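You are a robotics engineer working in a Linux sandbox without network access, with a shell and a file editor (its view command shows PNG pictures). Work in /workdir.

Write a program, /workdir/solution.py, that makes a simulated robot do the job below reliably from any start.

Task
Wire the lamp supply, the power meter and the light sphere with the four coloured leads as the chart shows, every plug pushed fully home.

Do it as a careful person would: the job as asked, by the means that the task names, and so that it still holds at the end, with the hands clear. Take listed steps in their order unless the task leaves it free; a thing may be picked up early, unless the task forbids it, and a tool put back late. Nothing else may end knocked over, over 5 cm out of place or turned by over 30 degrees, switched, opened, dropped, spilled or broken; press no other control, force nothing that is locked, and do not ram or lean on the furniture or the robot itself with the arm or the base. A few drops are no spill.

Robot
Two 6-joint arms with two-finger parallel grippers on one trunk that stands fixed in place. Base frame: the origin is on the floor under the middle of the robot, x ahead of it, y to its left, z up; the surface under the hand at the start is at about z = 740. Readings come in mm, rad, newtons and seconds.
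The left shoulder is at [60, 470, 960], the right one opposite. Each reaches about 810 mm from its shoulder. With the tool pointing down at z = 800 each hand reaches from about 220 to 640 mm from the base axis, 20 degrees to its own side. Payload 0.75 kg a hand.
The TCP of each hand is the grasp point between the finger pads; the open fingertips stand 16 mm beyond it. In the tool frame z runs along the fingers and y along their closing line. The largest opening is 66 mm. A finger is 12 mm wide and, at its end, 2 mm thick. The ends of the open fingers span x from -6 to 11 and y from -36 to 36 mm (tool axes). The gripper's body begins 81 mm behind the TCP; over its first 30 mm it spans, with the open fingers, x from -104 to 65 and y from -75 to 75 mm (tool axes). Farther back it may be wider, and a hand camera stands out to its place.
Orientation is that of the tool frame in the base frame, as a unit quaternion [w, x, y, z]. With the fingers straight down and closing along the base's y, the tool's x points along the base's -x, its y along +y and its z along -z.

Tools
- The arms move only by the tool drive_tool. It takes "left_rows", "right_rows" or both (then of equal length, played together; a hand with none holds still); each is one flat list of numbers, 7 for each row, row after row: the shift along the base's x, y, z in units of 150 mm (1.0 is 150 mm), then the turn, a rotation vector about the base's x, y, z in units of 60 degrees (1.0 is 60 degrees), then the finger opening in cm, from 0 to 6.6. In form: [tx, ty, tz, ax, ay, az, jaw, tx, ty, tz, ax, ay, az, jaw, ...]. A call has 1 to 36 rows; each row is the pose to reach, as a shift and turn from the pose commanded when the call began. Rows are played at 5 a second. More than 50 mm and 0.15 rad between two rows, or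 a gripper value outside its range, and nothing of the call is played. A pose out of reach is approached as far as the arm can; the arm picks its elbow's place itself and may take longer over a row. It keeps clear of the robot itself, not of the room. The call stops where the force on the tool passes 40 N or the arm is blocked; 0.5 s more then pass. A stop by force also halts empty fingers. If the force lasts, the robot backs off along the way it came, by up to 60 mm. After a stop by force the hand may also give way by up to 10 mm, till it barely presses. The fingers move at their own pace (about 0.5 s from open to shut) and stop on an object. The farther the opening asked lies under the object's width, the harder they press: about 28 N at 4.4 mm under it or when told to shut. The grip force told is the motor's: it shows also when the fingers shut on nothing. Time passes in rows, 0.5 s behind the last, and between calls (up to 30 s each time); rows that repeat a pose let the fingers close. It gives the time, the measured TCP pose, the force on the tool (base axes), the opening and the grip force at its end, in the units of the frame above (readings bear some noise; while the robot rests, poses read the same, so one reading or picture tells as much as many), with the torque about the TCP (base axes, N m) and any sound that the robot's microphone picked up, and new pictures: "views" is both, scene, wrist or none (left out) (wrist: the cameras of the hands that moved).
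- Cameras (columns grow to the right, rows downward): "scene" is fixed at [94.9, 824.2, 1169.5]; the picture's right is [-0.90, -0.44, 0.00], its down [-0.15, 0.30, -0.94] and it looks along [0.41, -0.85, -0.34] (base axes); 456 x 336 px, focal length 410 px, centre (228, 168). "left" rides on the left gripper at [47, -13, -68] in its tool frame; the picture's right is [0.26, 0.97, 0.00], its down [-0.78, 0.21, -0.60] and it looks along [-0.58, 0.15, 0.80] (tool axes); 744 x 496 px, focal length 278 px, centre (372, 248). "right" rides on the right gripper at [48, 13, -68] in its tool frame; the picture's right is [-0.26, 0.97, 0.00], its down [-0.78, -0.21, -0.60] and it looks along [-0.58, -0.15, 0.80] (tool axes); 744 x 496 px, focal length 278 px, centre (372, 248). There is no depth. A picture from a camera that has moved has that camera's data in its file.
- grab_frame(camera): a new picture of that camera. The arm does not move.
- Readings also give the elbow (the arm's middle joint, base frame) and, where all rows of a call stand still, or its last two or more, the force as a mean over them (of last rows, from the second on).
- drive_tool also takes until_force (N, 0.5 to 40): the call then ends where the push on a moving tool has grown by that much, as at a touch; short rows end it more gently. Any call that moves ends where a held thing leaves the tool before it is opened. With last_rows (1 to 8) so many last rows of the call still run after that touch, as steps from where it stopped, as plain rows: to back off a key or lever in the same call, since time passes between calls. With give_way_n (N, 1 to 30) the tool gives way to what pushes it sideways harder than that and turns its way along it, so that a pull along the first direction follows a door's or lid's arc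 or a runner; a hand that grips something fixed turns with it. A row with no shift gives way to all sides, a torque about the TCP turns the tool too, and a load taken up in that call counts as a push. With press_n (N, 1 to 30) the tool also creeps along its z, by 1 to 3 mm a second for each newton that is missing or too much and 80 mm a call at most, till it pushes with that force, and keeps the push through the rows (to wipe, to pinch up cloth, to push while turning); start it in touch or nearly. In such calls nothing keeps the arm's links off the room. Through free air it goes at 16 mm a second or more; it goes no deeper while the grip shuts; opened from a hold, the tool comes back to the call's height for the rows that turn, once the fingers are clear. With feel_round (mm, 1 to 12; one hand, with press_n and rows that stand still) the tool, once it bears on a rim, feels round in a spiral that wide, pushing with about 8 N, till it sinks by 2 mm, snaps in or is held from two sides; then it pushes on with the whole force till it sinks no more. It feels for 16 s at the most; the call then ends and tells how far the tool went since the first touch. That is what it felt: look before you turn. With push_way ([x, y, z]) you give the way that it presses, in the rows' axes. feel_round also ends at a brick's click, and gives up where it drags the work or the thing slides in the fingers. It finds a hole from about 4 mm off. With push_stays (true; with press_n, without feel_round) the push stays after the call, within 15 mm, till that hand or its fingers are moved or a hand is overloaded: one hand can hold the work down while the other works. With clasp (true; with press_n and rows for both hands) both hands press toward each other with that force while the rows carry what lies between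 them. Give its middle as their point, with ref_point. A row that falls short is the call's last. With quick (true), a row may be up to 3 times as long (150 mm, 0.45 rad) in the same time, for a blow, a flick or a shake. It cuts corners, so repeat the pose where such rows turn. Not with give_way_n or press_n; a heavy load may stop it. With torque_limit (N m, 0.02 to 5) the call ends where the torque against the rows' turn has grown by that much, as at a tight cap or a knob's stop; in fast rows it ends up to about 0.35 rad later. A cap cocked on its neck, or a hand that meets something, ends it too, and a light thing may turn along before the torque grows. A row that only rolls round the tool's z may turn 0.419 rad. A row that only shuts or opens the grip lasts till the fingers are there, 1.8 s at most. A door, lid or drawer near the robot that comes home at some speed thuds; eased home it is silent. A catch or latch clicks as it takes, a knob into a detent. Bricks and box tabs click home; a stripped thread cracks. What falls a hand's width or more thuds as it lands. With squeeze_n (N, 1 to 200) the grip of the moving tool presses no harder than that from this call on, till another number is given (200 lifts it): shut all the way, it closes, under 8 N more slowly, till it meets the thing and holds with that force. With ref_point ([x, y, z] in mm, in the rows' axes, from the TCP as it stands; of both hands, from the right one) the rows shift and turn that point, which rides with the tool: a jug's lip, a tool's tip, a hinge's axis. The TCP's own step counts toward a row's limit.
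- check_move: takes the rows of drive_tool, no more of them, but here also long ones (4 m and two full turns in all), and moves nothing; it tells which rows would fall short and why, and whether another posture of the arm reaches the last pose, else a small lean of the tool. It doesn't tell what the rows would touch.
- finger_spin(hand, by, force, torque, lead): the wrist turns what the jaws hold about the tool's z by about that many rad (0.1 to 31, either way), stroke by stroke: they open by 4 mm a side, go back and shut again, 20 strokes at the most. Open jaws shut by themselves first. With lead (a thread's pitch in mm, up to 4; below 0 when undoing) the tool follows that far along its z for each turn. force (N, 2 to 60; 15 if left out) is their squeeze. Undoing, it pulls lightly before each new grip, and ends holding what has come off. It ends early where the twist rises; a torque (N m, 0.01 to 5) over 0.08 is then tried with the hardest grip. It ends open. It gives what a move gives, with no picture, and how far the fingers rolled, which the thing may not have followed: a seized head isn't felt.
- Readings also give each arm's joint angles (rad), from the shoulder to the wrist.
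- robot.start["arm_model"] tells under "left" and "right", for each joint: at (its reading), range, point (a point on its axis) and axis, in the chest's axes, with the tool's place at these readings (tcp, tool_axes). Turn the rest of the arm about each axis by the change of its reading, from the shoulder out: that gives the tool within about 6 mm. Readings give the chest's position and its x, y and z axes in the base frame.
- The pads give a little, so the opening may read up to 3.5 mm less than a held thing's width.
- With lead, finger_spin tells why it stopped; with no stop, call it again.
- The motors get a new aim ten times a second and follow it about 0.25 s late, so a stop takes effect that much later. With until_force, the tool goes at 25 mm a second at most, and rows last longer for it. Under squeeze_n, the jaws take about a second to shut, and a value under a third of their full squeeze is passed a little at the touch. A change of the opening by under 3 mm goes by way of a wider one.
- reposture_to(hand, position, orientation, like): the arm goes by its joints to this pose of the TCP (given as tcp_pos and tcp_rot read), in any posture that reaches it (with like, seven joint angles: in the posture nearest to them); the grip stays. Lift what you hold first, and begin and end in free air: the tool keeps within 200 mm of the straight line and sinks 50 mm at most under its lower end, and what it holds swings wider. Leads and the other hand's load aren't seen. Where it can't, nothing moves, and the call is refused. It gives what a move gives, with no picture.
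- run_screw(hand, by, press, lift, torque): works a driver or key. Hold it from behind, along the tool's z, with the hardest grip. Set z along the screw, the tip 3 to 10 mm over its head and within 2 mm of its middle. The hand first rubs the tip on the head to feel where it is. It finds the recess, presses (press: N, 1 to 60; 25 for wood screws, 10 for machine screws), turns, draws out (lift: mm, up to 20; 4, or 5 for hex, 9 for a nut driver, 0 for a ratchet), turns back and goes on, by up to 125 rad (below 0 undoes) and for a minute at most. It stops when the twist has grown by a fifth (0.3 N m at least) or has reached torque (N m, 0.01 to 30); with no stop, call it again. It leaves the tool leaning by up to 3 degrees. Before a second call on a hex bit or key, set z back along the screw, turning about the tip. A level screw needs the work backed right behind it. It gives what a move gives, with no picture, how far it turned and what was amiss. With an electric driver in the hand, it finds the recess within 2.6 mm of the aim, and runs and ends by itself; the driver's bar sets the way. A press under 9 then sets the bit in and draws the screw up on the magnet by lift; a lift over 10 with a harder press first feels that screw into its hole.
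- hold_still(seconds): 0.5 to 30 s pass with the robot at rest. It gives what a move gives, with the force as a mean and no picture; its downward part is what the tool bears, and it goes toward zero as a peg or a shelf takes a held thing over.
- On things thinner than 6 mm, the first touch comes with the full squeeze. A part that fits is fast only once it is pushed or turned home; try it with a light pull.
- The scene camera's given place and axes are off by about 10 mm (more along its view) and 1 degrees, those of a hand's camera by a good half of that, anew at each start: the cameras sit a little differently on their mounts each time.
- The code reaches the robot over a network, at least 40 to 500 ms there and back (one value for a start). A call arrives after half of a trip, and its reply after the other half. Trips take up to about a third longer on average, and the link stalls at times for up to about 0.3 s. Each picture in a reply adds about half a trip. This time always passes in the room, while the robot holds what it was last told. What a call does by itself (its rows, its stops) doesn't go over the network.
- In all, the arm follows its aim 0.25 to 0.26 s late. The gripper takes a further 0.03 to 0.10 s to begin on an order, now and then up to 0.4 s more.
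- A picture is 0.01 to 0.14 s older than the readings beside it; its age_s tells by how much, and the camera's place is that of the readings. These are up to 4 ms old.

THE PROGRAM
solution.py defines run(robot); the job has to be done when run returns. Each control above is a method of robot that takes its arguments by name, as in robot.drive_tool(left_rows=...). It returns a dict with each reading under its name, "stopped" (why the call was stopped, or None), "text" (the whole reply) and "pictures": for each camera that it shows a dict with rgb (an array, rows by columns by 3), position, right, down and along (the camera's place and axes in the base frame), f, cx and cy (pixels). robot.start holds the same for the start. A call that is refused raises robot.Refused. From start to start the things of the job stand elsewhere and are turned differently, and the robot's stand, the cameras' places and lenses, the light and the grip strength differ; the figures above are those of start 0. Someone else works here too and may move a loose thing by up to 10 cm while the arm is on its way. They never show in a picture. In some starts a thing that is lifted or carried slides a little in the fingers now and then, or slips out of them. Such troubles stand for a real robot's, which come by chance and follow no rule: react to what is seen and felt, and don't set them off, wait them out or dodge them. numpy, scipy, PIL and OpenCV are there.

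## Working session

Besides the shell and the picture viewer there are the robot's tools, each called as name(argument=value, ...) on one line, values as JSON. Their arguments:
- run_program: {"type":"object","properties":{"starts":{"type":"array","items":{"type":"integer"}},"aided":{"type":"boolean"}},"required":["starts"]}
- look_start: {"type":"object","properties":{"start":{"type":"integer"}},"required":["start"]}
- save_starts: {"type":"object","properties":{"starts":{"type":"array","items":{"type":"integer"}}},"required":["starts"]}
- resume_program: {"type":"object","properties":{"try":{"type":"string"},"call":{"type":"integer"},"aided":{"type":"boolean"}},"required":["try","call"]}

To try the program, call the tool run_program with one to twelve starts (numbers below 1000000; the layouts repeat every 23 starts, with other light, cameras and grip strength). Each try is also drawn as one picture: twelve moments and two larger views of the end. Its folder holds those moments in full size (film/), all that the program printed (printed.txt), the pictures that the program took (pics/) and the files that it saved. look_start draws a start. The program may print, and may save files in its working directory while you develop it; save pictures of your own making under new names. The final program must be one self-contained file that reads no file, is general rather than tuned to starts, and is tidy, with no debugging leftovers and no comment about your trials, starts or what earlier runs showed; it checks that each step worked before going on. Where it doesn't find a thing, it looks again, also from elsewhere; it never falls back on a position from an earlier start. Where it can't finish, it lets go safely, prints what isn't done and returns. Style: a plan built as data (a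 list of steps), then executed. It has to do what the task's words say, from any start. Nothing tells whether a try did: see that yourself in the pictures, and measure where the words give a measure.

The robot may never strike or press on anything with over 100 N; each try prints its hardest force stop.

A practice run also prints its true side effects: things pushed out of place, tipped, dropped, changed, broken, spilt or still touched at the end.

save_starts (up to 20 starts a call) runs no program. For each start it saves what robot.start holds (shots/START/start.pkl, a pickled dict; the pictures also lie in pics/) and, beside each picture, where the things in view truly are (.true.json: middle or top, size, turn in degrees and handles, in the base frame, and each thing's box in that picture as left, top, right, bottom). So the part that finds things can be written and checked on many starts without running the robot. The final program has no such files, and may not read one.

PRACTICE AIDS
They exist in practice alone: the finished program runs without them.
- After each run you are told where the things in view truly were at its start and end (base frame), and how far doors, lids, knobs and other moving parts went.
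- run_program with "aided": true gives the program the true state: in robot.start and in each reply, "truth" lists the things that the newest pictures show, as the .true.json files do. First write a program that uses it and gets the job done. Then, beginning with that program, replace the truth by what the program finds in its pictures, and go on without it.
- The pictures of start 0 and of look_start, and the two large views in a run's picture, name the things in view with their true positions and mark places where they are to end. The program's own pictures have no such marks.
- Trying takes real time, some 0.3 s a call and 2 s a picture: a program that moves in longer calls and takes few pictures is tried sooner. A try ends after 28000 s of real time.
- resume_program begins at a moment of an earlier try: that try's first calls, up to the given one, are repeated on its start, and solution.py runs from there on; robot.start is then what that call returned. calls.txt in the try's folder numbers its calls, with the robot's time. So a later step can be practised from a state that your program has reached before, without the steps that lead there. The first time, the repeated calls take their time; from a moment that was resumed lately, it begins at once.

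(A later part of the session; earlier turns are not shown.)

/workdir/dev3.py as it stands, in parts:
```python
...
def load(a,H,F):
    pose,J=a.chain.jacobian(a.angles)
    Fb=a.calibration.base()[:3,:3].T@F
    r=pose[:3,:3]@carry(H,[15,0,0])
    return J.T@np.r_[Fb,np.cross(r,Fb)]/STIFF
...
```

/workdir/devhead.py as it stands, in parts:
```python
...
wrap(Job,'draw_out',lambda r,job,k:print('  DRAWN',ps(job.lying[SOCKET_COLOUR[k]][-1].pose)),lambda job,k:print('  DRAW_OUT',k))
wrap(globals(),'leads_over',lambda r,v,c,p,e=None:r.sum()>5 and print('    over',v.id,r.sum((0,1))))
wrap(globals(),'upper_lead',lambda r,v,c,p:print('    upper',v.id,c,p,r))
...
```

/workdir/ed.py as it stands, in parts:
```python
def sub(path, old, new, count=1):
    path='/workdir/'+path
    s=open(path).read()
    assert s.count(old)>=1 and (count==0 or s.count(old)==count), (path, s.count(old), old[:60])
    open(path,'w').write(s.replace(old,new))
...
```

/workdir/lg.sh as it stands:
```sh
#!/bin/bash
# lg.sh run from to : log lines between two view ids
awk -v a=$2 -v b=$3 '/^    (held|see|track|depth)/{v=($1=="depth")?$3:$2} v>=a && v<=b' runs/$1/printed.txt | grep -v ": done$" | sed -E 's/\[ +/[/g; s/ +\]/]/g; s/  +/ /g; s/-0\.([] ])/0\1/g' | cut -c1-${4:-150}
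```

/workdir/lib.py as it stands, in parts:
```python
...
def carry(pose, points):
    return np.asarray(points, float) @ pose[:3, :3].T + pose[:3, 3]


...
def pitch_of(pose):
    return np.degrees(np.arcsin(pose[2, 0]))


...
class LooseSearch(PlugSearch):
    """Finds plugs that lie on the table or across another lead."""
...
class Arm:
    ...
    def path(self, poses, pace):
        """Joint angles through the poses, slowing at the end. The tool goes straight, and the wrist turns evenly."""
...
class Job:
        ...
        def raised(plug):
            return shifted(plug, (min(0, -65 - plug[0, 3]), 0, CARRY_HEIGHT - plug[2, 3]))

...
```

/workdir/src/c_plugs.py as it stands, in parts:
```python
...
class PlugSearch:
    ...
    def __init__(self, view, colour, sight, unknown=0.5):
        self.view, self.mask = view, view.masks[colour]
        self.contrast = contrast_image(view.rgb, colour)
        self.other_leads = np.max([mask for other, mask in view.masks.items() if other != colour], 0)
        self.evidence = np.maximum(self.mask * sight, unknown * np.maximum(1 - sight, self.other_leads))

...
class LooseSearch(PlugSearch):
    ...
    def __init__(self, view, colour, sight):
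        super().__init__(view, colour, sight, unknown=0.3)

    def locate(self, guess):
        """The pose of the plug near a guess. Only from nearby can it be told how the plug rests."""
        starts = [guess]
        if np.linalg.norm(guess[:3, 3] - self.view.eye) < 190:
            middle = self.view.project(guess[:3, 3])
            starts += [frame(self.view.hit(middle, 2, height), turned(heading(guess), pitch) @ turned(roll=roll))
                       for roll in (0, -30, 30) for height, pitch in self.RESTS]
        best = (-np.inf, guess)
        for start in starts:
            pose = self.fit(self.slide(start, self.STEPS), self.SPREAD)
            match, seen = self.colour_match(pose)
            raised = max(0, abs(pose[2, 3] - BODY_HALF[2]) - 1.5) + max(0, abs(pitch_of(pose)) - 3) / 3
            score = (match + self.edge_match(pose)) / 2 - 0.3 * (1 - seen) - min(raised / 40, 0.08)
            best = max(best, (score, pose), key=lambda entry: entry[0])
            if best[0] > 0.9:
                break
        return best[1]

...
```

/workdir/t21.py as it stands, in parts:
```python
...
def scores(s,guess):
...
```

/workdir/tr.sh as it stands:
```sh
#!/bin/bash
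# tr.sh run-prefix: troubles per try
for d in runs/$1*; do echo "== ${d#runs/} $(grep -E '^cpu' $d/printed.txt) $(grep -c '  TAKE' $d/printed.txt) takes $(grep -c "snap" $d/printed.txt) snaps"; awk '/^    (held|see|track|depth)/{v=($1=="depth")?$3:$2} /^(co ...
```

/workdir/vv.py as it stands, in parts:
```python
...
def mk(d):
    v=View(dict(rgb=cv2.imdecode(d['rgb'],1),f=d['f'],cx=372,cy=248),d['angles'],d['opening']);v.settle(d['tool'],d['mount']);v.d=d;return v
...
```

```bash
cd /workdir && cat > t22.py <<'E'
from t21 import *
def one(run):
    try: D=load(run)
    except Exception: return []
    out=[]
    for i,d in enumerate(D):
        if (d['tag'].startswith('take') and d['opening']>19 or d['tag'].startswith('hover')) and d.get('truth') and 'base' in d:
            v=None
            for t in d['truth']:
                if t['name']!='black plug': continue
                c=carry(d['base'],t['centre'])
                P=[p for p in d.get('plugs',[])+([d['expected']] if 'expected' in d else []) if np.linalg.norm(p[:2,3]-c[:2])<22]
                if not P or np.linalg.norm(c-d['tool'][:3,3])>60: continue
                v=v or mk(d);S=scores(LooseSearch(v,'black',v.clear),P[0])
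                out.append((run,i,t['centre'][2]-740,t['tilt'],[(e[0],(e[1]+e[2])/2-0.3*(1-e[3]),e[4][2,3],pitch_of(e[4])) for e in S]))
    return out
if __name__=='__main__':
    runs=[os.path.basename(r) for p in ('010','011','012','015','016') for r in sorted(glob.glob(f'runs/{p}_*'))]
    R=sum(Pool(2).map(one,runs),[]);pickle.dump(R,open('tmp/t22.pkl','wb'))
    print(len(R),'truly raised',sum(r[2]>8.5 for r in R))
    for k in (1,1.5,2,2.5,3,4):
        E=np.array([(r[2],max(r[4],key=lambda e:e[1]-k*min(e[0]/40,0.08))[2]) for r in R]);e=E[:,1]-E[:,0]-0.3
        print(k,'too high',(e>2.5).sum(),'too low',(e<-2.5).sum())
E
time python3 t22.py
```

```text
242 truly raised 13
1 too high 14 too low 6
1.5 too high 11 too low 6
2 too high 9 too low 5
2.5 too high 6 too low 5
3 too high 6 too low 5
4 too high 6 too low 4
real	0m41.816s
user	1m15.192s
sys	0m2.959s
```

```bash
cd /workdir && python3 - <<'E'
from ed import *
sub('src/c_plugs.py','''        super().__init__(view, colour, sight, unknown=0.3)
''','''        super().__init__(view, colour, sight, unknown=0.3)
        # A black plug merges with its shadow, which makes it look larger, as if it were raised.
        self.flat_bias = 0.22 if colour == "black" else 0.08
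''')
sub('src/c_plugs.py','- min(raised / 40, 0.08)','- self.flat_bias * min(raised / 3.2, 1)')
sub('devhead.py',"lambda r,v,c,p,e=None:r.sum()>5 and print('    over',v.id,r.sum((0,1)))","lambda r,v,c,p:r>3 and print('    over',v.id,round(r))")
E
./build.sh devhead.py; python3 undefined.py; awk 'length>120{print FILENAME": "FNR}' src/*.py; cp -r src src_019; python3 -c "print([(s,s%23) for s in range(193,216)])"
```

```text
undefined set()
unused {'__str__'}
[(193, 9), (194, 10), (195, 11), (196, 12), (197, 13), (198, 14), (199, 15), (200, 16), (201, 17), (202, 18), (203, 19), (204, 20), (205, 21), (206, 22), (207, 0), (208, 1), (209, 2), (210, 3), (211, 4), (212, 5), (213, 6), (214, 7), (215, 8)]
```

run_program(starts=[200,204,215,193,194,195,196,197,198,199,201,202])

```text
start 200: the program ran to its end; ended at 562 s after 345 calls; force stops 0; side effects: none; picture: runs/019_start200/film.png
truly, at the start (base frame, mm): red lead middle [240.0, 59.0, 744.0]; red plug middle [326.0, 152.0, 746.0], turned -68.0 degrees; red plug middle [349.0, 19.0, 748.0], turned -75.0 degrees; black lead middle [346.0, 370.0, 743.0]; black plug middle [464.0, 388.0, 746.0], turned -114.0 degrees; black plug middle [410.0, 269.0, 746.0], turned -114.0 degrees; yellow lead middle [250.0, -271.0, 743.0]; yellow plug middle [349.0, -205.0, 746.0], turned -89.0 degrees; yellow plug middle [351.0, -335.0, 746.0], turned -89.0 degrees; blue lead middle [289.0, -36.0, 743.0]; blue plug middle [410.0, -32.0, 746.0], turned -120.0 degrees; blue plug middle [342.0, -143.0, 746.0], turned -121.0 degrees
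truly, at the end (base frame, mm): red lead middle [349.0, 172.0, 769.0]; red plug middle [443.0, 265.0, 785.0], turned -90.0 degrees; red plug middle [443.0, 85.0, 785.0], turned -90.0 degrees; black lead middle [350.0, 125.0, 767.0]; black plug middle [442.0, 215.0, 785.0], turned -90.0 degrees; black plug middle [442.0, 35.0, 785.0], turned -90.0 degrees; yellow lead middle [351.0, -130.0, 770.0]; yellow plug middle [442.0, -35.0, 785.0], turned -90.0 degrees; yellow plug middle [442.0, -225.0, 785.0], turned -90.0 degrees; blue lead middle [352.0, -177.0, 768.0]; blue plug middle [442.0, -85.0, 785.0], turned -90.0 degrees; blue plug middle [442.0, -275.0, 785.0], turned -91.0 degrees

start 204: the program ran to its end; ended at 479 s after 310 calls; force stops 0; side effects: none; picture: runs/019_start204/film.png
truly, at the start (base frame, mm): red lead middle [342.0, 21.0, 743.0]; red plug middle [459.0, 48.0, 746.0], turned -110.0 degrees; red plug middle [415.0, -74.0, 746.0], turned -110.0 degrees; black lead middle [264.0, 155.0, 743.0]; black plug middle [360.0, 226.0, 746.0], turned -86.0 degrees; black plug middle [368.0, 96.0, 746.0], turned -86.0 degrees; yellow lead middle [320.0, -423.0, 743.0]; yellow plug middle [407.0, -340.0, 746.0], turned -79.0 degrees; yellow plug middle [431.0, -468.0, 746.0], turned -79.0 degrees; blue lead middle [257.0, -146.0, 743.0]; blue plug middle [375.0, -125.0, 746.0], turned -113.0 degrees; blue plug middle [325.0, -245.0, 746.0], turned -113.0 degrees
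truly, at the end (base frame, mm): red lead middle [355.0, 53.0, 772.0]; red plug middle [442.0, 165.0, 785.0], turned -89.0 degrees; red plug middle [442.0, -15.0, 785.0], turned -90.0 degrees; black lead middle [349.0, 33.0, 770.0]; black plug middle [442.0, 115.0, 785.0], turned -90.0 degrees; black plug middle [442.0, -65.0, 785.0], turned -90.0 degrees; yellow lead middle [350.0, -230.0, 770.0]; yellow plug middle [442.0, -135.0, 785.0], turned -90.0 degrees; yellow plug middle [442.0, -325.0, 785.0], turned -90.0 degrees; blue lead middle [351.0, -280.0, 769.0]; blue plug middle [442.0, -185.0, 785.0], turned -90.0 degrees; blue plug middle [442.0, -375.0, 785.0], turned -90.0 degrees

start 215: the program ran to its end; ended at 550 s after 339 calls; force stops 2, the hardest at 40 N; side effects: none; picture: runs/019_start215/film.png
truly, at the start (base frame, mm): red lead middle [385.0, -8.0, 743.0]; red plug middle [477.0, 69.0, 746.0], turned -83.0 degrees; red plug middle [493.0, -61.0, 746.0], turned -83.0 degrees; black lead middle [419.0, 366.0, 743.0]; black plug middle [517.0, 436.0, 746.0], turned -87.0 degrees; black plug middle [523.0, 306.0, 746.0], turned -87.0 degrees; yellow lead middle [408.0, -218.0, 743.0]; yellow plug middle [525.0, -193.0, 746.0], turned -111.0 degrees; yellow plug middle [479.0, -314.0, 746.0], turned -111.0 degrees; blue lead middle [319.0, 51.0, 744.0]; blue plug middle [411.0, 127.0, 746.0], turned -83.0 degrees; blue plug middle [427.0, -2.0, 747.0], turned -83.0 degrees
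truly, at the end (base frame, mm): red lead middle [449.0, 225.0, 770.0]; red plug middle [542.0, 315.0, 785.0], turned -90.0 degrees; red plug middle [542.0, 135.0, 785.0], turned -90.0 degrees; black lead middle [449.0, 175.0, 768.0]; black plug middle [542.0, 265.0, 785.0], turned -90.0 degrees; black plug middle [542.0, 85.0, 785.0], turned -90.0 degrees; yellow lead middle [452.0, -82.0, 767.0]; yellow plug middle [542.0, 15.0, 785.0], turned -89.0 degrees; yellow plug middle [542.0, -175.0, 785.0], turned -90.0 degrees; blue lead middle [456.0, -119.0, 765.0]; blue plug middle [542.0, -35.0, 785.0], turned -90.0 degrees; blue plug middle [542.0, -225.0, 785.0], turned -90.0 degrees

start 193: the program ran to its end; ended at 556 s after 335 calls; force stops 0; side effects: none; picture: runs/019_start193/film.png
truly, at the start (base frame, mm): red lead middle [343.0, 184.0, 743.0]; red plug middle [463.0, 194.0, 746.0], turned -118.0 degrees; red plug middle [401.0, 79.0, 746.0], turned -119.0 degrees; black lead middle [341.0, 408.0, 743.0]; black plug middle [460.0, 419.0, 746.0], turned -118.0 degrees; black plug middle [400.0, 304.0, 746.0], turned -118.0 degrees; yellow lead middle [334.0, -277.0, 743.0]; yellow plug middle [372.0, -163.0, 746.0], turned -51.0 degrees; yellow plug middle [454.0, -264.0, 746.0], turned -51.0 degrees; blue lead middle [301.0, 55.0, 744.0]; blue plug middle [398.0, 129.0, 747.0], turned -84.0 degrees; blue plug middle [404.0, -3.0, 746.0], turned -86.0 degrees
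truly, at the end (base frame, mm): red lead middle [401.0, 215.0, 767.0]; red plug middle [492.0, 135.0, 785.0], turned -90.0 degrees; black lead middle [400.0, 182.0, 768.0]; black plug middle [492.0, 265.0, 785.0], turned -90.0 degrees; black plug middle [492.0, 85.0, 785.0], turned -90.0 degrees; yellow lead middle [402.0, -84.0, 770.0]; yellow plug middle [492.0, 15.0, 785.0], turned -90.0 degrees; yellow plug middle [492.0, -175.0, 785.0], turned -90.0 degrees; blue lead middle [407.0, -130.0, 759.0]; blue plug middle [492.0, -35.0, 785.0], turned -90.0 degrees; blue plug middle [492.0, -225.0, 785.0], turned -90.0 degrees

start 194: the program ran to its end; ended at 470 s after 299 calls; force stops 0; side effects: none; picture: runs/019_start194/film.png
truly, at the start (base frame, mm): red lead middle [293.0, 100.0, 743.0]; red plug middle [400.0, 154.0, 746.0], turned -96.0 degrees; red plug middle [387.0, 25.0, 746.0], turned -96.0 degrees; black lead middle [293.0, 250.0, 743.0]; black plug middle [367.0, 344.0, 746.0], turned -71.0 degrees; black plug middle [409.0, 221.0, 746.0], turned -71.0 degrees; yellow lead middle [357.0, -205.0, 743.0]; yellow plug middle [439.0, -117.0, 746.0], turned -76.0 degrees; yellow plug middle [470.0, -243.0, 746.0], turned -76.0 degrees; blue lead middle [325.0, -71.0, 744.0]; blue plug middle [440.0, -35.0, 746.0], turned -106.0 degrees; blue plug middle [401.0, -170.0, 747.0], turned -112.0 degrees
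truly, at the end (base frame, mm): red lead middle [404.0, 173.0, 768.0]; red plug middle [492.0, 265.0, 785.0], turned -90.0 degrees; red plug middle [492.0, 85.0, 785.0], turned -90.0 degrees; black lead middle [399.0, 125.0, 769.0]; black plug middle [492.0, 215.0, 785.0], turned -90.0 degrees; black plug middle [492.0, 35.0, 785.0], turned -90.0 degrees; yellow lead middle [402.0, -140.0, 767.0]; yellow plug middle [492.0, -35.0, 785.0], turned -90.0 degrees; yellow plug middle [492.0, -225.0, 785.0], turned -90.0 degrees; blue lead middle [408.0, -159.0, 774.0]; blue plug middle [492.0, -85.0, 785.0], turned -90.0 degrees; blue plug middle [492.0, -275.0, 785.0], turned -91.0 degrees

start 195: the program ran to its end; ended at 674 s after 381 calls; force stops 0; side effects: none; picture: runs/019_start195/film.png
truly, at the start (base frame, mm): red lead middle [329.0, -64.0, 744.0]; red plug middle [448.0, -56.0, 746.0], turned -119.0 degrees; red plug middle [384.0, -172.0, 747.0], turned -121.0 degrees; black lead middle [292.0, 118.0, 743.0]; black plug middle [375.0, 205.0, 746.0], turned -76.0 degrees; black plug middle [406.0, 78.0, 746.0], turned -76.0 degrees; yellow lead middle [330.0, -416.0, 743.0]; yellow plug middle [424.0, -342.0, 746.0], turned -85.0 degrees; yellow plug middle [436.0, -471.0, 746.0], turned -85.0 degrees; blue lead middle [351.0, -177.0, 743.0]; blue plug middle [454.0, -114.0, 746.0], turned -91.0 degrees; blue plug middle [451.0, -244.0, 746.0], turned -91.0 degrees
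truly, at the end (base frame, mm): red lead middle [399.0, 75.0, 767.0]; red plug middle [492.0, 165.0, 785.0], turned -90.0 degrees; red plug middle [492.0, -15.0, 785.0], turned -90.0 degrees; black lead middle [399.0, 24.0, 770.0]; black plug middle [492.0, 115.0, 785.0], turned -90.0 degrees; black plug middle [492.0, -65.0, 785.0], turned -90.0 degrees; yellow lead middle [404.0, -237.0, 763.0]; yellow plug middle [492.0, -135.0, 785.0], turned -90.0 degrees; yellow plug middle [492.0, -325.0, 785.0], turned -90.0 degrees; blue lead middle [408.0, -272.0, 764.0]; blue plug middle [492.0, -185.0, 785.0], turned -90.0 degrees; blue plug middle [492.0, -375.0, 785.0], turned -90.0 degrees

start 196: the program ran to its end; ended at 453 s after 309 calls; force stops 0; side effects: none; picture: runs/019_start196/film.png
truly, at the start (base frame, mm): red lead middle [259.0, 80.0, 743.0]; red plug middle [345.0, 164.0, 746.0], turned -78.0 degrees; red plug middle [371.0, 37.0, 746.0], turned -78.0 degrees; black lead middle [256.0, 311.0, 743.0]; black plug middle [359.0, 372.0, 746.0], turned -93.0 degrees; black plug middle [354.0, 242.0, 746.0], turned -93.0 degrees; yellow lead middle [294.0, -136.0, 743.0]; yellow plug middle [410.0, -107.0, 746.0], turned -108.0 degrees; yellow plug middle [369.0, -230.0, 746.0], turned -110.0 degrees; blue lead middle [286.0, -145.0, 744.0]; blue plug middle [349.0, -52.0, 746.0], turned -72.0 degrees; blue plug middle [414.0, -178.0, 746.0], turned -77.0 degrees
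truly, at the end (base frame, mm): red lead middle [349.0, 175.0, 768.0]; red plug middle [442.0, 265.0, 785.0], turned -90.0 degrees; red plug middle [442.0, 85.0, 785.0], turned -90.0 degrees; black lead middle [349.0, 125.0, 770.0]; black plug middle [442.0, 215.0, 785.0], turned -90.0 degrees; black plug middle [442.0, 35.0, 785.0], turned -90.0 degrees; yellow lead middle [354.0, -142.0, 765.0]; yellow plug middle [442.0, -35.0, 785.0], turned -90.0 degrees; yellow plug middle [442.0, -225.0, 785.0], turned -90.0 degrees; blue lead middle [354.0, -168.0, 766.0]; blue plug middle [442.0, -85.0, 785.0], turned -90.0 degrees; blue plug middle [442.0, -275.0, 785.0], turned -91.0 degrees

start 197: the program ran to its end; ended at 547 s after 350 calls; force stops 0; side effects: none; picture: runs/019_start197/film.png
truly, at the start (base frame, mm): red lead middle [314.0, 62.0, 742.0]; red plug middle [420.0, 120.0, 746.0], turned -94.0 degrees; red plug middle [410.0, -10.0, 747.0], turned -94.0 degrees; black lead middle [319.0, 304.0, 742.0]; black plug middle [414.0, 378.0, 746.0], turned -85.0 degrees; black plug middle [425.0, 248.0, 746.0], turned -85.0 degrees; yellow lead middle [396.0, -291.0, 743.0]; yellow plug middle [465.0, -194.0, 746.0], turned -68.0 degrees; yellow plug middle [513.0, -314.0, 746.0], turned -68.0 degrees; blue lead middle [412.0, 30.0, 743.0]; blue plug middle [510.0, 99.0, 746.0], turned -87.0 degrees; blue plug middle [516.0, -31.0, 746.0], turned -87.0 degrees
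truly, at the end (base frame, mm): red lead middle [449.0, 223.0, 768.0]; red plug middle [543.0, 315.0, 785.0], turned -90.0 degrees; red plug middle [542.0, 135.0, 785.0], turned -89.0 degrees; black lead middle [449.0, 175.0, 770.0]; black plug middle [542.0, 265.0, 785.0], turned -89.0 degrees; black plug middle [542.0, 85.0, 785.0], turned -90.0 degrees; yellow lead middle [453.0, -92.0, 767.0]; yellow plug middle [542.0, 15.0, 785.0], turned -89.0 degrees; yellow plug middle [542.0, -175.0, 785.0], turned -90.0 degrees; blue lead middle [451.0, -131.0, 767.0]; blue plug middle [542.0, -35.0, 785.0], turned -90.0 degrees; blue plug middle [542.0, -225.0, 785.0], turned -90.0 degrees

start 198: the program ran to its end; ended at 555 s after 354 calls; force stops 0; side effects: none; picture: runs/019_start198/film.png
truly, at the start (base frame, mm): red lead middle [280.0, -4.0, 743.0]; red plug middle [393.0, 36.0, 746.0], turned -103.0 degrees; red plug middle [364.0, -90.0, 747.0], turned -103.0 degrees; black lead middle [300.0, 304.0, 743.0]; black plug middle [417.0, 332.0, 746.0], turned -109.0 degrees; black plug middle [374.0, 210.0, 746.0], turned -109.0 degrees; yellow lead middle [372.0, -361.0, 743.0]; yellow plug middle [428.0, -256.0, 746.0], turned -61.0 degrees; yellow plug middle [492.0, -369.0, 746.0], turned -61.0 degrees; blue lead middle [351.0, -118.0, 743.0]; blue plug middle [421.0, -21.0, 746.0], turned -69.0 degrees; blue plug middle [468.0, -142.0, 746.0], turned -69.0 degrees
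truly, at the end (base frame, mm): red lead middle [351.0, 165.0, 765.0]; red plug middle [442.0, 265.0, 785.0], turned -90.0 degrees; red plug middle [442.0, 85.0, 785.0], turned -90.0 degrees; black lead middle [350.0, 122.0, 767.0]; black plug middle [442.0, 215.0, 785.0], turned -89.0 degrees; black plug middle [442.0, 35.0, 785.0], turned -90.0 degrees; yellow lead middle [351.0, -134.0, 766.0]; yellow plug middle [442.0, -35.0, 785.0], turned -89.0 degrees; yellow plug middle [442.0, -225.0, 785.0], turned -91.0 degrees; blue lead middle [350.0, -178.0, 773.0]; blue plug middle [442.0, -85.0, 785.0], turned -90.0 degrees; blue plug middle [442.0, -275.0, 785.0], turned -92.0 degrees

start 199: the program ran to its end; ended at 598 s after 416 calls; force stops 0; side effects: none; picture: runs/019_start199/film.png
truly, at the start (base frame, mm): red lead middle [267.0, -5.0, 743.0]; red plug middle [360.0, 71.0, 746.0], turned -84.0 degrees; red plug middle [375.0, -59.0, 747.0], turned -85.0 degrees; black lead middle [245.0, 264.0, 741.0]; black plug middle [357.0, 309.0, 746.0], turned -101.0 degrees; black plug middle [332.0, 181.0, 746.0], turned -101.0 degrees; yellow lead middle [270.0, -309.0, 742.0]; yellow plug middle [349.0, -219.0, 746.0], turned -74.0 degrees; yellow plug middle [384.0, -344.0, 746.0], turned -74.0 degrees; blue lead middle [351.0, -47.0, 743.0]; blue plug middle [463.0, -3.0, 746.0], turned -101.0 degrees; blue plug middle [438.0, -131.0, 746.0], turned -101.0 degrees
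truly, at the end (base frame, mm): red lead middle [399.0, 175.0, 768.0]; red plug middle [492.0, 265.0, 785.0], turned -90.0 degrees; red plug middle [492.0, 85.0, 785.0], turned -90.0 degrees; black lead middle [399.0, 125.0, 770.0]; black plug middle [492.0, 215.0, 785.0], turned -90.0 degrees; black plug middle [492.0, 35.0, 785.0], turned -90.0 degrees; yellow lead middle [403.0, -145.0, 772.0]; yellow plug middle [492.0, -36.0, 785.0], turned -89.0 degrees; blue lead middle [402.0, -170.0, 768.0]; blue plug middle [492.0, -85.0, 785.0], turned -90.0 degrees

start 201: the program ran to its end; ended at 479 s after 301 calls; force stops 0; side effects: none; picture: runs/019_start201/film.png
truly, at the start (base frame, mm): red lead middle [323.0, 18.0, 743.0]; red plug middle [447.0, 45.0, 746.0], turned -116.0 degrees; red plug middle [390.0, -72.0, 746.0], turned -116.0 degrees; black lead middle [274.0, 151.0, 743.0]; black plug middle [382.0, 204.0, 746.0], turned -97.0 degrees; black plug middle [366.0, 75.0, 746.0], turned -97.0 degrees; yellow lead middle [305.0, -246.0, 744.0]; yellow plug middle [412.0, -193.0, 746.0], turned -97.0 degrees; yellow plug middle [398.0, -322.0, 746.0], turned -96.0 degrees; blue lead middle [318.0, -168.0, 743.0]; blue plug middle [429.0, -122.0, 746.0], turned -100.0 degrees; blue plug middle [405.0, -250.0, 746.0], turned -100.0 degrees
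truly, at the end (base frame, mm): red lead middle [402.0, 60.0, 769.0]; red plug middle [493.0, 165.0, 785.0], turned -90.0 degrees; red plug middle [492.0, -15.0, 785.0], turned -90.0 degrees; black lead middle [400.0, 34.0, 770.0]; black plug middle [492.0, 115.0, 785.0], turned -90.0 degrees; black plug middle [492.0, -65.0, 785.0], turned -91.0 degrees; yellow lead middle [402.0, -231.0, 765.0]; yellow plug middle [492.0, -135.0, 785.0], turned -90.0 degrees; yellow plug middle [492.0, -325.0, 785.0], turned -90.0 degrees; blue lead middle [406.0, -282.0, 769.0]; blue plug middle [492.0, -185.0, 785.0], turned -90.0 degrees; blue plug middle [492.0, -375.0, 785.0], turned -90.0 degrees

start 202: the program ran to its end; ended at 530 s after 333 calls; force stops 0; side effects: none; picture: runs/019_start202/film.png
truly, at the start (base frame, mm): red lead middle [241.0, 84.0, 744.0]; red plug middle [336.0, 158.0, 746.0], turned -85.0 degrees; red plug middle [348.0, 28.0, 746.0], turned -85.0 degrees; black lead middle [272.0, 294.0, 743.0]; black plug middle [381.0, 345.0, 746.0], turned -98.0 degrees; black plug middle [363.0, 216.0, 746.0], turned -98.0 degrees; yellow lead middle [296.0, -296.0, 743.0]; yellow plug middle [400.0, -237.0, 746.0], turned -93.0 degrees; yellow plug middle [393.0, -367.0, 746.0], turned -93.0 degrees; blue lead middle [282.0, 48.0, 743.0]; blue plug middle [391.0, 99.0, 746.0], turned -97.0 degrees; blue plug middle [374.0, -30.0, 746.0], turned -97.0 degrees
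truly, at the end (base frame, mm): red lead middle [349.0, 173.0, 767.0]; red plug middle [442.0, 265.0, 785.0], turned -90.0 degrees; red plug middle [442.0, 85.0, 785.0], turned -90.0 degrees; black lead middle [348.0, 125.0, 770.0]; black plug middle [442.0, 215.0, 785.0], turned -89.0 degrees; black plug middle [442.0, 35.0, 785.0], turned -90.0 degrees; yellow lead middle [351.0, -130.0, 769.0]; yellow plug middle [442.0, -35.0, 785.0], turned -90.0 degrees; yellow plug middle [442.0, -225.0, 785.0], turned -90.0 degrees; blue lead middle [354.0, -166.0, 766.0]; blue plug middle [442.0, -85.0, 785.0], turned -90.0 degrees; blue plug middle [442.0, -275.0, 785.0], turned -91.0 degrees
```

```bash
cd /workdir; ./tr.sh 019; for d in runs/019_*; do tail -n 3 $d/printed.txt | head -1; done | sort | uniq -c; ls runs/019_start199 runs/019_start199/film
```

```text
== 019_start193 cpu 37 calls 335 views 131 10 takes 7 snaps
  v34 connect meter OUT L: another lead lies over the yellow plug
  v34   DRAW_OUT 4
  v36   DRAWN (-205,-201,6.5 y-26 u-0 r0)
  v81 connect meter IN N: the black plug sits badly in the fingers
== 019_start194 cpu 35 calls 299 views 116 9 takes 8 snaps
  v91 connect supply L: another lead lies over the red plug
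  v91   DRAW_OUT 0
  v92   DRAWN (-163,235,6.5 y-69 u-0 r0)
== 019_start195 cpu 39 calls 381 views 140 12 takes 8 snaps
  v37 connect meter IN N: another lead lies over the black plug
  v37   DRAW_OUT 3
  v38   DRAWN (-184,108,6.5 y51 u-0 r0)
  v108 connect sphere N: the blue plug sits badly in the fingers
  v112 connect sphere N: the blue plug is not properly in the fingers
  v117 connect sphere N: the blue plug is not properly in the fingers
  v117   DRAW_OUT 7
  v119   DRAWN (-167,-221,6.5 y-37 u-0 r0)
== 019_start196 cpu 36 calls 309 views 122 11 takes 8 snaps
  v74 connect meter IN N: the black plug sits badly in the fingers
  v100 connect supply N: the black plug is not where it was
== 019_start197 cpu 36 calls 350 views 133 9 takes 8 snaps
  v58   PUSH_HOME 4
  v58       !call 152 stopped in row 4 (left hand): the arm was blocked; the commanded pose is now the 
  v88 connect meter OUT N: another lead lies over the blue plug
  v88   DRAW_OUT 5
  v89   DRAWN (-96,-94,6.5 y90 u-0 r0)
== 019_start198 cpu 43 calls 354 views 122 9 takes 8 snaps
  v44 connect supply N: the black plug lies where no hand can take it
  v44   DRAW_OUT 1
  v44   DRAWN (-91,214,6.5 y67 u-0 r0)
  v51 connect supply N: another lead rides on the black plug
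  v51   DRAW_OUT 1
  v55   DRAWN (-113,170,6.5 y75 u-0 r0)
  v97 connect sphere N: the blue plug lies where no hand can take it
  v97   DRAW_OUT 7
  v97 connect sphere N: the fingers did not close on the blue cable
  v97   DRAW_OUT 7
  v99   DRAWN (-49,-141,6.5 y-15 u-0 r0)
== 019_start199 cpu 35 calls 416 views 162 9 takes 8 snaps
  v85   PUSH_HOME 4
  v85       !call 223 stopped in row 3 (right hand): the arm was blocked; the commanded pose is now th 
  v95 connect sphere L: the yellow plug sits badly in the fingers
  v130   PUSH_HOME 6
== 019_start200 cpu 39 calls 345 views 132 11 takes 8 snaps
  v37 connect supply L: another lead lies over the red plug
  v37   DRAW_OUT 0
  v38   DRAWN (-157,96,6.5 y74 u-0 r0)
  v103 connect sphere N: another lead lies over the blue plug
  v103   DRAW_OUT 7
  v104   DRAWN (-167,-77,6.5 y-64 u-0 r0)
  v111 connect sphere N: the blue plug sits badly in the fingers
== 019_start201 cpu 33 calls 301 views 115 9 takes 8 snaps
  v92 connect sphere N: another lead lies over the blue plug
  v92   DRAW_OUT 7
  v93   DRAWN (-174,-209,6.5 y55 u-0 r0)
== 019_start202 cpu 42 calls 333 views 125 10 takes 8 snaps
  v72 connect sphere L: another lead lies over the yellow plug
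  v72   DRAW_OUT 6
  v73   DRAWN (-97,-199,6.5 y-80 u-0 r0)
  v88 connect meter IN N: another lead lies over the black plug
  v88   DRAW_OUT 3
  v89   DRAWN (-150,284,6.5 y-66 u-0 r0)
== 019_start204 cpu 36 calls 310 views 112 9 takes 8 snaps
  v16 connect sphere N: the blue plug sits badly in the fingers
  v47 connect sphere L: the yellow plug lies where no hand can take it
  v47   DRAW_OUT 6
  v47   DRAWN (-91,-212,6.5 y-67 u-0 r0)
  v68 connect supply L: the red plug lies where no hand can take it
  v68   DRAW_OUT 0
  v68   DRAWN (-80,148,6.5 y12 u-0 r0)
== 019_start215 cpu 30 calls 339 views 127 8 takes 8 snaps
  v51       !call 125 stopped in row 4 (left hand): the force on the tool passed its limit at 40 N (th 
  v52   PUSH_HOME 3
  v52       !call 140 stopped in row 3 (left hand): the force on the tool passed its limit at 40 N (th 
  v100   PUSH_HOME 4
  v100       !call 275 stopped in row 3 (left hand): the arm was blocked; the commanded pose is now the 
     12 All eight plugs are home.
runs/019_start199:
calls.txt
film
film.png
moves.pkl
pics
printed.txt
solution.py
views.pkl

runs/019_start199/film:
00_0s.png
01_23s.png
02_56s.png
03_80s.png
04_108s.png
05_139s.png
06_189s.png
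07_238s.png
08_298s.png
09_374s.png
10_492s.png
11_598s.png
```

View /workdir/runs/019_start199/film.png

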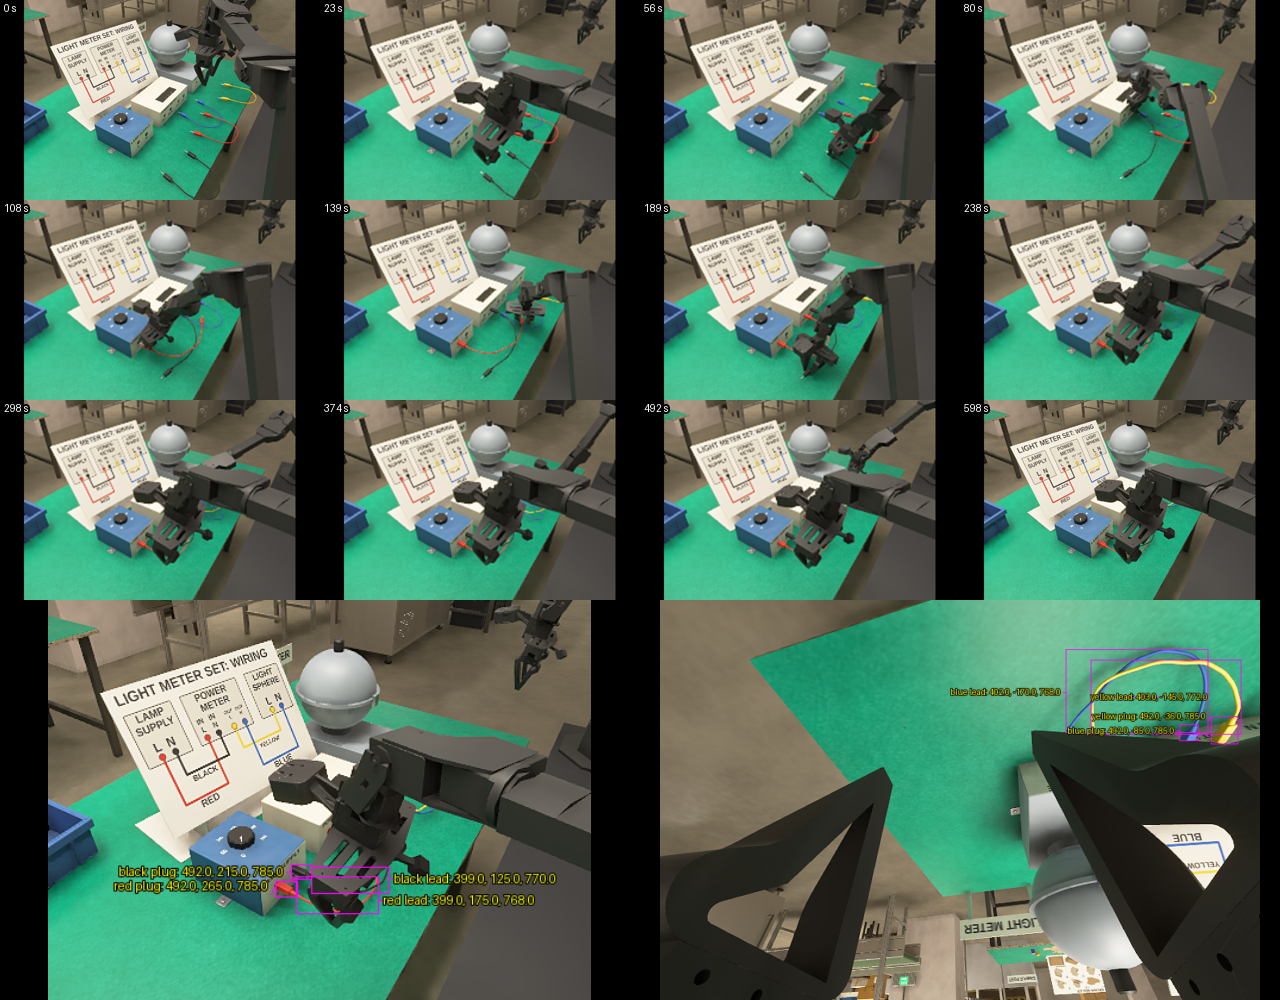

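```bash
cd /workdir && ./lg.sh 019_start215 49 54 170; echo; ./lg.sh 019_start215 94 102 170; echo; ./lg.sh 019_start197 52 59 170; echo;  ./lg.sh 019_start199 80 87 170; echo; ./lg.sh 019_start199 125 132 170
```

```text
 held 49 m0.76 slip [0.3 0.1 -0.4 -0.1 0.4] pads [-3.7 -0.6 1.7] up -0.5 tip [7.6 34.8 44.5]
 push [10.5 0. 0.] [9.3 2.1 -0.1] went [8.4 0.4 0.] F [-21.8 8.6 2.8]
 held 50 m0.78 slip [-0.9 -0.5 1.5 0.4 -2.3] pads [-2.7 -0.1 0.1] up 1.7 tip [14.6 34.2 47.7]
 push [2 0 0] [0.8 0.8 1.2] went [1.6 0.2 0.] F [-19.2 5.1 0.6]
 held 51 m0.86 slip [-0.2 -0.2 0.5 0.4 -1.2] pads [-2.5 0 -0.4] up 3.0 tip [15.6 34.1 48.5]
 !call 124 {'heard': 'snap'}
 push [2 0 0] [5.4 -2.7 -0.9] went [3.1 -0.3 0.] F [-19.5 2.5 2.1]
 !call 125 stopped in row 4 (left hand): the force on the tool passed its limit at 40 N (th 
 push [1.5 0. 0.] [5.1 -5.3 0.6] went [-0.3 -0.3 0.] F [-36.9 17.8 1.4]
 depth 3 52 18.0
 PUSH_HOME 3
 down err [-0.2 1.5 0.6] tips 36.6 F [-6.5 7.7 2.1]
 down err [-0.3 0.5 0.4] tips 35.9 F [-7.7 8. 1.6]
 grip 6.3 tips [-42. 34. 35.5] [-7.4 7.3 2.6]
 push [3 0 0] [13.3 -0.7 1.] went [0.2 0 0.1] F [-25.5 13.2 2.5]
 push [2 0 0] [-2.8 5.2 0.9] went [0.2 0. 0.2] F [-28.2 11.6 4.1]
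 push [2 0 0] [-3.5 3.6 2.5] went [0.1 0 -0.1] F [-24.6 6.5 4.6]
 push [2 0 0] [2.1 -1.5 3.] went [0.3 -0.4 0.3] F [-28. 8. 2.8]
 push [2 0 0] [0.7 0 1.2] went [0.1 -0.1 0.1] F [-31.8 11.1 2.7]
 !call 140 stopped in row 3 (left hand): the force on the tool passed its limit at 40 N (th 
 push [2 0 0] [-1.1 3.1 1.1] went [-0.6 -0.4 -1.1] F [4. -5.2 0.5]
 depth 3 53 17.0
 see 54 look_ 

 held 94 m1.00 slip [-0.3 0. 0.1 -0.1 0.] pads [-2.9 -0.1 0.9] up -0.5 tip [0.6 -34. 43.]
 hole None TIP [0.8 1.1 -1.3]
 held 95 m1.00 slip [-0.3 0.1 0.1 -0.1 0] pads [-2.8 -0.1 0.9] up -0.2 tip [3.2 -35.2 44.6]
 hole None TIP [3.3 -0.1 0.3]
 push [4.2 0. 0.] (2, 0, 0) went [2.9 -0.1 0.5] F [-8.4 -8.1 4.2]
 held 96 m1.00 slip [-0.4 0. 0.2 -0.1 0.3] pads [-2.5 -0.1 0.7] up -0.6 tip [6.9 -35.2 44.8]
 !call 252 {'heard': 'snap'}
 push [10.9 0. 0.] [11.2 1.2 1.3] went [9.2 0.4 0] F [-25.9 -17.1 3.5]
 push [1.5 0. 0.] [-4.2 -7.8 0.6] went [0. 0 0] F [-23.8 -11.1 5.5]
 depth 4 100 16.4
 PUSH_HOME 4
 down err [-2.8 2.2 -9.8] tips 26.1 F [-6.9 11. 2.6]
 down err [-2.6 2.9 -9.7] tips 32.1 F [-7.9 10.2 2.2]
 down err [-2.6 2.8 -8.9] tips 36.7 F [-8.1 10.1 3.1]
 grip 6.1 tips [-41.8 -34.7 36.7] [-7.2 10.4 2.8]
 push [3 0 0] [13.9 0.3 -0.3] went [0.2 0. -0.2] F [-20.2 8.8 4.9]
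 push [2 0 0] [2.9 -1.3 1.8] went [0.1 -0.9 0.1] F [-29.2 17.2 3.3]
 push [2 0 0] [-4.1 7.1 0.2] went [0.2 -0.5 -0.5] F [-31.5 14.6 6.9]
 push [2 0 0] [-4.4 4.5 3.8] went [0. 0 0.1] F [-30.5 14.4 4.2]
 !call 275 stopped in row 3 (left hand): the arm was blocked; the commanded pose is now the 
 push [2 0 0] [-1.4 4.3 1.1] went [-0.1 -0.9 -0.4] F [3.1 -5.8 1.4]

 held 52 m1.00 slip [0.1 0 -0.2 -0.1 -0.8] pads [-4.7 -0.2 -0.3] up 0.0 tip [1.8 -33.3 46.3]
 hole [-34.7 46.6] TIP [1.8 1.5 -0.5]
 held 53 m1.00 slip [0.1 0 -0.2 0 -0.5] pads [-4.8 -0.2 -0.2] up -0.2 tip [2. -34.7 47.3]
 hole [-34.8 46.6] TIP [1.9 0.2 0.7]
 push [5.5 0. 0.] (2, 0, 0) went [4.6 0.1 -0.1] F [-13.4 -12.4 3.3]
 held 54 m1.00 slip [-0.1 0 0. 0. -0.1] pads [-4.7 -0.2 -0.3] up -0.5 tip [7.1 -34.2 46.7]
 !call 129 {'heard': 'snap'}
 push [10.8 0. 0.] [9.1 -2.2 1.5] went [9.5 -0.4 1.] F [-24. -12.8 1.1]
 push [1.5 0. 0.] [0.5 -2.6 -0.7] went [-0.1 -0.1 0.2] F [-24.1 -9.8 1.6]
 depth 4 58 16.4
 PUSH_HOME 4
 down err [-2.1 3.8 -7.7] tips 28.2 F [-6.7 9.7 3.3]
 down err [-1.6 2.6 -7.5] tips 34.3 F [-5.3 7.4 1.5]
 down err [-1.2 2.8 -7.7] tips 35.6 F [-8.1 10.3 2.9]
 grip 5.7 tips [-41.2 -34.5 35.7] [-5.6 7.3 2.7]
 push [3 0 0] [15.5 -3. -0.2] went [0.4 -0.5 -0.4] F [-23.8 14.7 3.3]
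 push [2 0 0] [-0.7 4.4 0.4] went [0.2 -0.3 -0.2] F [-27.1 14.6 5.2]
 push [2 0 0] [-2. 4.3 2.3] went [0. 0.4 -0.1] F [-28.6 11.9 4.4]
 push [2 0 0] [-1.5 1.6 1.5] went [0.1 0. 0.1] F [-30.2 14.3 3.7]
 !call 152 stopped in row 4 (left hand): the arm was blocked; the commanded pose is now the 
 push [2 0 0] [-1.1 4. 0.8] went [-0.5 -1.5 -1.2] F [5.1 -9.2 2.2]
 depth 4 59 16.8

 held 80 m1.00 slip [-0.1 0. 0.1 -0.1 -2.] pads [-2.6 -0.2 -0.5] up 1.6 tip [2.5 -33.4 45.4]
 hole [-33.6 45.1] TIP [2.5 0.3 0.3]
 push [5. 0. 0.] (2, 0, 0) went [2.8 0.5 -0.3] F [-13.6 -12.9 3.1]
 held 81 m0.95 slip [0 0 0.1 0 0.8] pads [-2.5 -0.2 -0.7] up 0.5 tip [5.5 -33.2 44.8]
 !call 201 {'heard': 'snap'}
 push [12.5 0. 0.] [7.9 -3. 2.] went [10.6 0.6 0.] F [-22.8 -11.8 2.4]
 push [1.5 0. 0.] [0.7 -1.9 1.3] went [0.2 0.4 0.1] F [-28.6 -14.5 3.3]
 depth 4 85 16.3
 PUSH_HOME 4
 down err [0.7 1.1 3.7] tips 39.6 F [-7.1 -9.2 1.]
 down err [0.7 1.5 3.6] tips 35.8 F [-7.2 -9.6 1.5]
 grip 6.8 tips [-43.2 -34.2 35.8] [-7.7 -9.6 2.3]
 push [3 0 0] [12.5 0. 0.8] went [0.4 0.9 0.6] F [-20.6 -10.1 1.5]
 push [2 0 0] [1.6 -0.5 0.] went [0.5 0.8 -0.1] F [-24.9 -12.4 2.5]
 push [2 0 0] [-0.8 -2.8 1.] went [0. 0.4 -0.1] F [-28. -13.1 3.3]
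 push [2 0 0] [-1.8 -3.5 1.8] went [0. 0.3 0.4] F [-25.9 -9. 2.9]
 push [2 0 0] [2.3 0.6 1.4] went [0. 0.2 0] F [-30.7 -13.2 1.4]
 !call 223 stopped in row 3 (right hand): the arm was blocked; the commanded pose is now th 
 push [2 0 0] [-0.5 -3.6 -0.1] went [-0.1 -1.1 -0.4] F [-2.1 -2.6 0.6]

 depth 6 125 16.4
 depth 7 126 18.3
ORDER [] [3. 5. 4. 2. 7. 6. 9. 10.] 
 depth 6 130 16.6
 PUSH_HOME 6
 down err [1.8 0.1 -1.4] tips 34.5 F [-5.9 -3.8 2.7]
 down err [0.9 -0.4 -1.8] tips 35.6 F [-6.1 -3.5 1.6]
 grip 6.5 tips [-43.7 -225.1 35.7] [-5.1 -3.3 2.2]
 push [3 0 0] [14. 0.2 0.6] went [0 0.8 0.1] F [-21.7 -5.5 1.]
 push [2 0 0] [-0.6 -2. -0.6] went [0.4 0.9 -0.4] F [-26. -5.2 5.2]
 push [2 0 0] [-2.9 -1.7 3.6] went [0.2 0.3 -0.1] F [-27.8 -6. 3.8]
 push [2 0 0] [-2.7 -2.5 2.2] went [0. 0 0.2] F [-27. -4.1 2.1]
 push [2 0 0] [0.1 -0.6 0.5] went [0. 0.2 0] F [-29.6 -4.6 3.6]
 push [2 0 0] [-0.5 -1.1 2.] went [0.2 0.3 0.2] F [-32.1 -6.1 3.3]
 push [2 0 0] [-1. -2.6 1.7] went [0.1 -0.1 -0.3] F [-36.8 -4.9 5.5]
 depth 6 132 16.6
```

```bash
cd /workdir && python3 vv.py 019_start199 3 0.6 $(python3 -c "
from vv import *
n=len(load('019_start199'));print(n-6,n-3,n-1)") && cat > t23.py <<'E'
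import glob,re,numpy as np
num=lambda s:np.array([float(x) for x in re.findall(r'-?\d+\.?\d*(?:e-?\d+)?',s)])
rows=[];stops=[]
for f in sorted(glob.glob('runs/01[6-9]_*/printed.txt')):
    seq=[];idle=None;snap=False;stop=None;kind=None;lastF=None
    def flush():
        global seq
        if seq: rows.append((f.split('/')[1],kind,seq))
        seq=[]
    for l in open(f):
        if l.startswith('  ENTER'): flush();kind='ins'
        if 'PUSH_HOME' in l: flush();kind='home'
        if l.startswith('    depth') or 'DRAW_OUT' in l: flush();kind=None
        if '!call' in l:
            snap='snap' in l;stop='blocked' if 'blocked' in l else 'force' if 'limit' in l else None
        m=re.match(r'\s+push (\[.*?\]) (\[.*?\]) went (\[.*?\]) F (\[.*?\])',l)
        if m and kind:
            sh,fo,went,F=map(num,m.groups());seq.append(dict(fo=fo,went=went,F=F,snap=snap,stop=stop))
        if ' push ' in l: snap=False;stop=None
    flush()
from collections import Counter
for kind in ('ins','home'):
    c=Counter();before=[]
    for run,k,seq in rows:
        if k!=kind: continue
        i=next((i for i,s in enumerate(seq) if s['snap']),None);c[i]+=1
        if i: before.append(round(13+2*i-seq[i]['fo'][0],1))
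        for j,s in enumerate(seq):
            if s['stop']: print('stop',run,kind,j,s['stop'],'snap at',i,'borne before',round(13+2*(j if i is None else max(min(j,i),1))-s['fo'][0],1),'F before',seq[j-1]['F'] if j else None)
    print(kind,sorted(c.items(),key=str),'borne before the snap, top',sorted(before)[-14:])
E
python3 t23.py
```

```text
stop 017_start166 ins 5 blocked snap at None borne before 23.8 F before [-28.7  12.2   3.5]
stop 019_start215 ins 3 force snap at 2 borne before 11.9 F before [-19.5   2.5   2.1]
ins [(0, 239), (1, 29), (2, 14), (3, 1), (4, 2), (None, 31)] borne before the snap, top [np.float64(16.3), np.float64(16.3), np.float64(16.5), np.float64(16.6), np.float64(17.0), np.float64(17.4), np.float64(17.4), np.float64(17.6), np.float64(18.0), np.float64(18.1), np.float64(18.3), np.float64(18.7), np.float64(19.6), np.float64(23.4)]
stop 017_start166 home 5 blocked snap at None borne before 26.4 F before [-31.6  16.3   1.6]
stop 018_start177 home 6 blocked snap at None borne before 28.2 F before [-33.1  14.    0.2]
stop 019_start197 home 4 blocked snap at None borne before 22.1 F before [-30.2  14.3   3.7]
stop 019_start199 home 5 blocked snap at None borne before 23.5 F before [-30.7 -13.2   1.4]
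stop 019_start215 home 5 force snap at None borne before 24.1 F before [-31.8  11.1   2.7]
stop 019_start215 home 4 blocked snap at None borne before 22.4 F before [-30.5  14.4   4.2]
home [(1, 22), (2, 2), (None, 12)] borne before the snap, top [np.float64(11.2), np.float64(11.5), np.float64(11.5), np.float64(11.8), np.float64(11.8), np.float64(12.2), np.float64(12.2), np.float64(12.2), np.float64(12.3), np.float64(12.3), np.float64(12.3), np.float64(12.9), np.float64(14.8), np.float64(15.3)]
```

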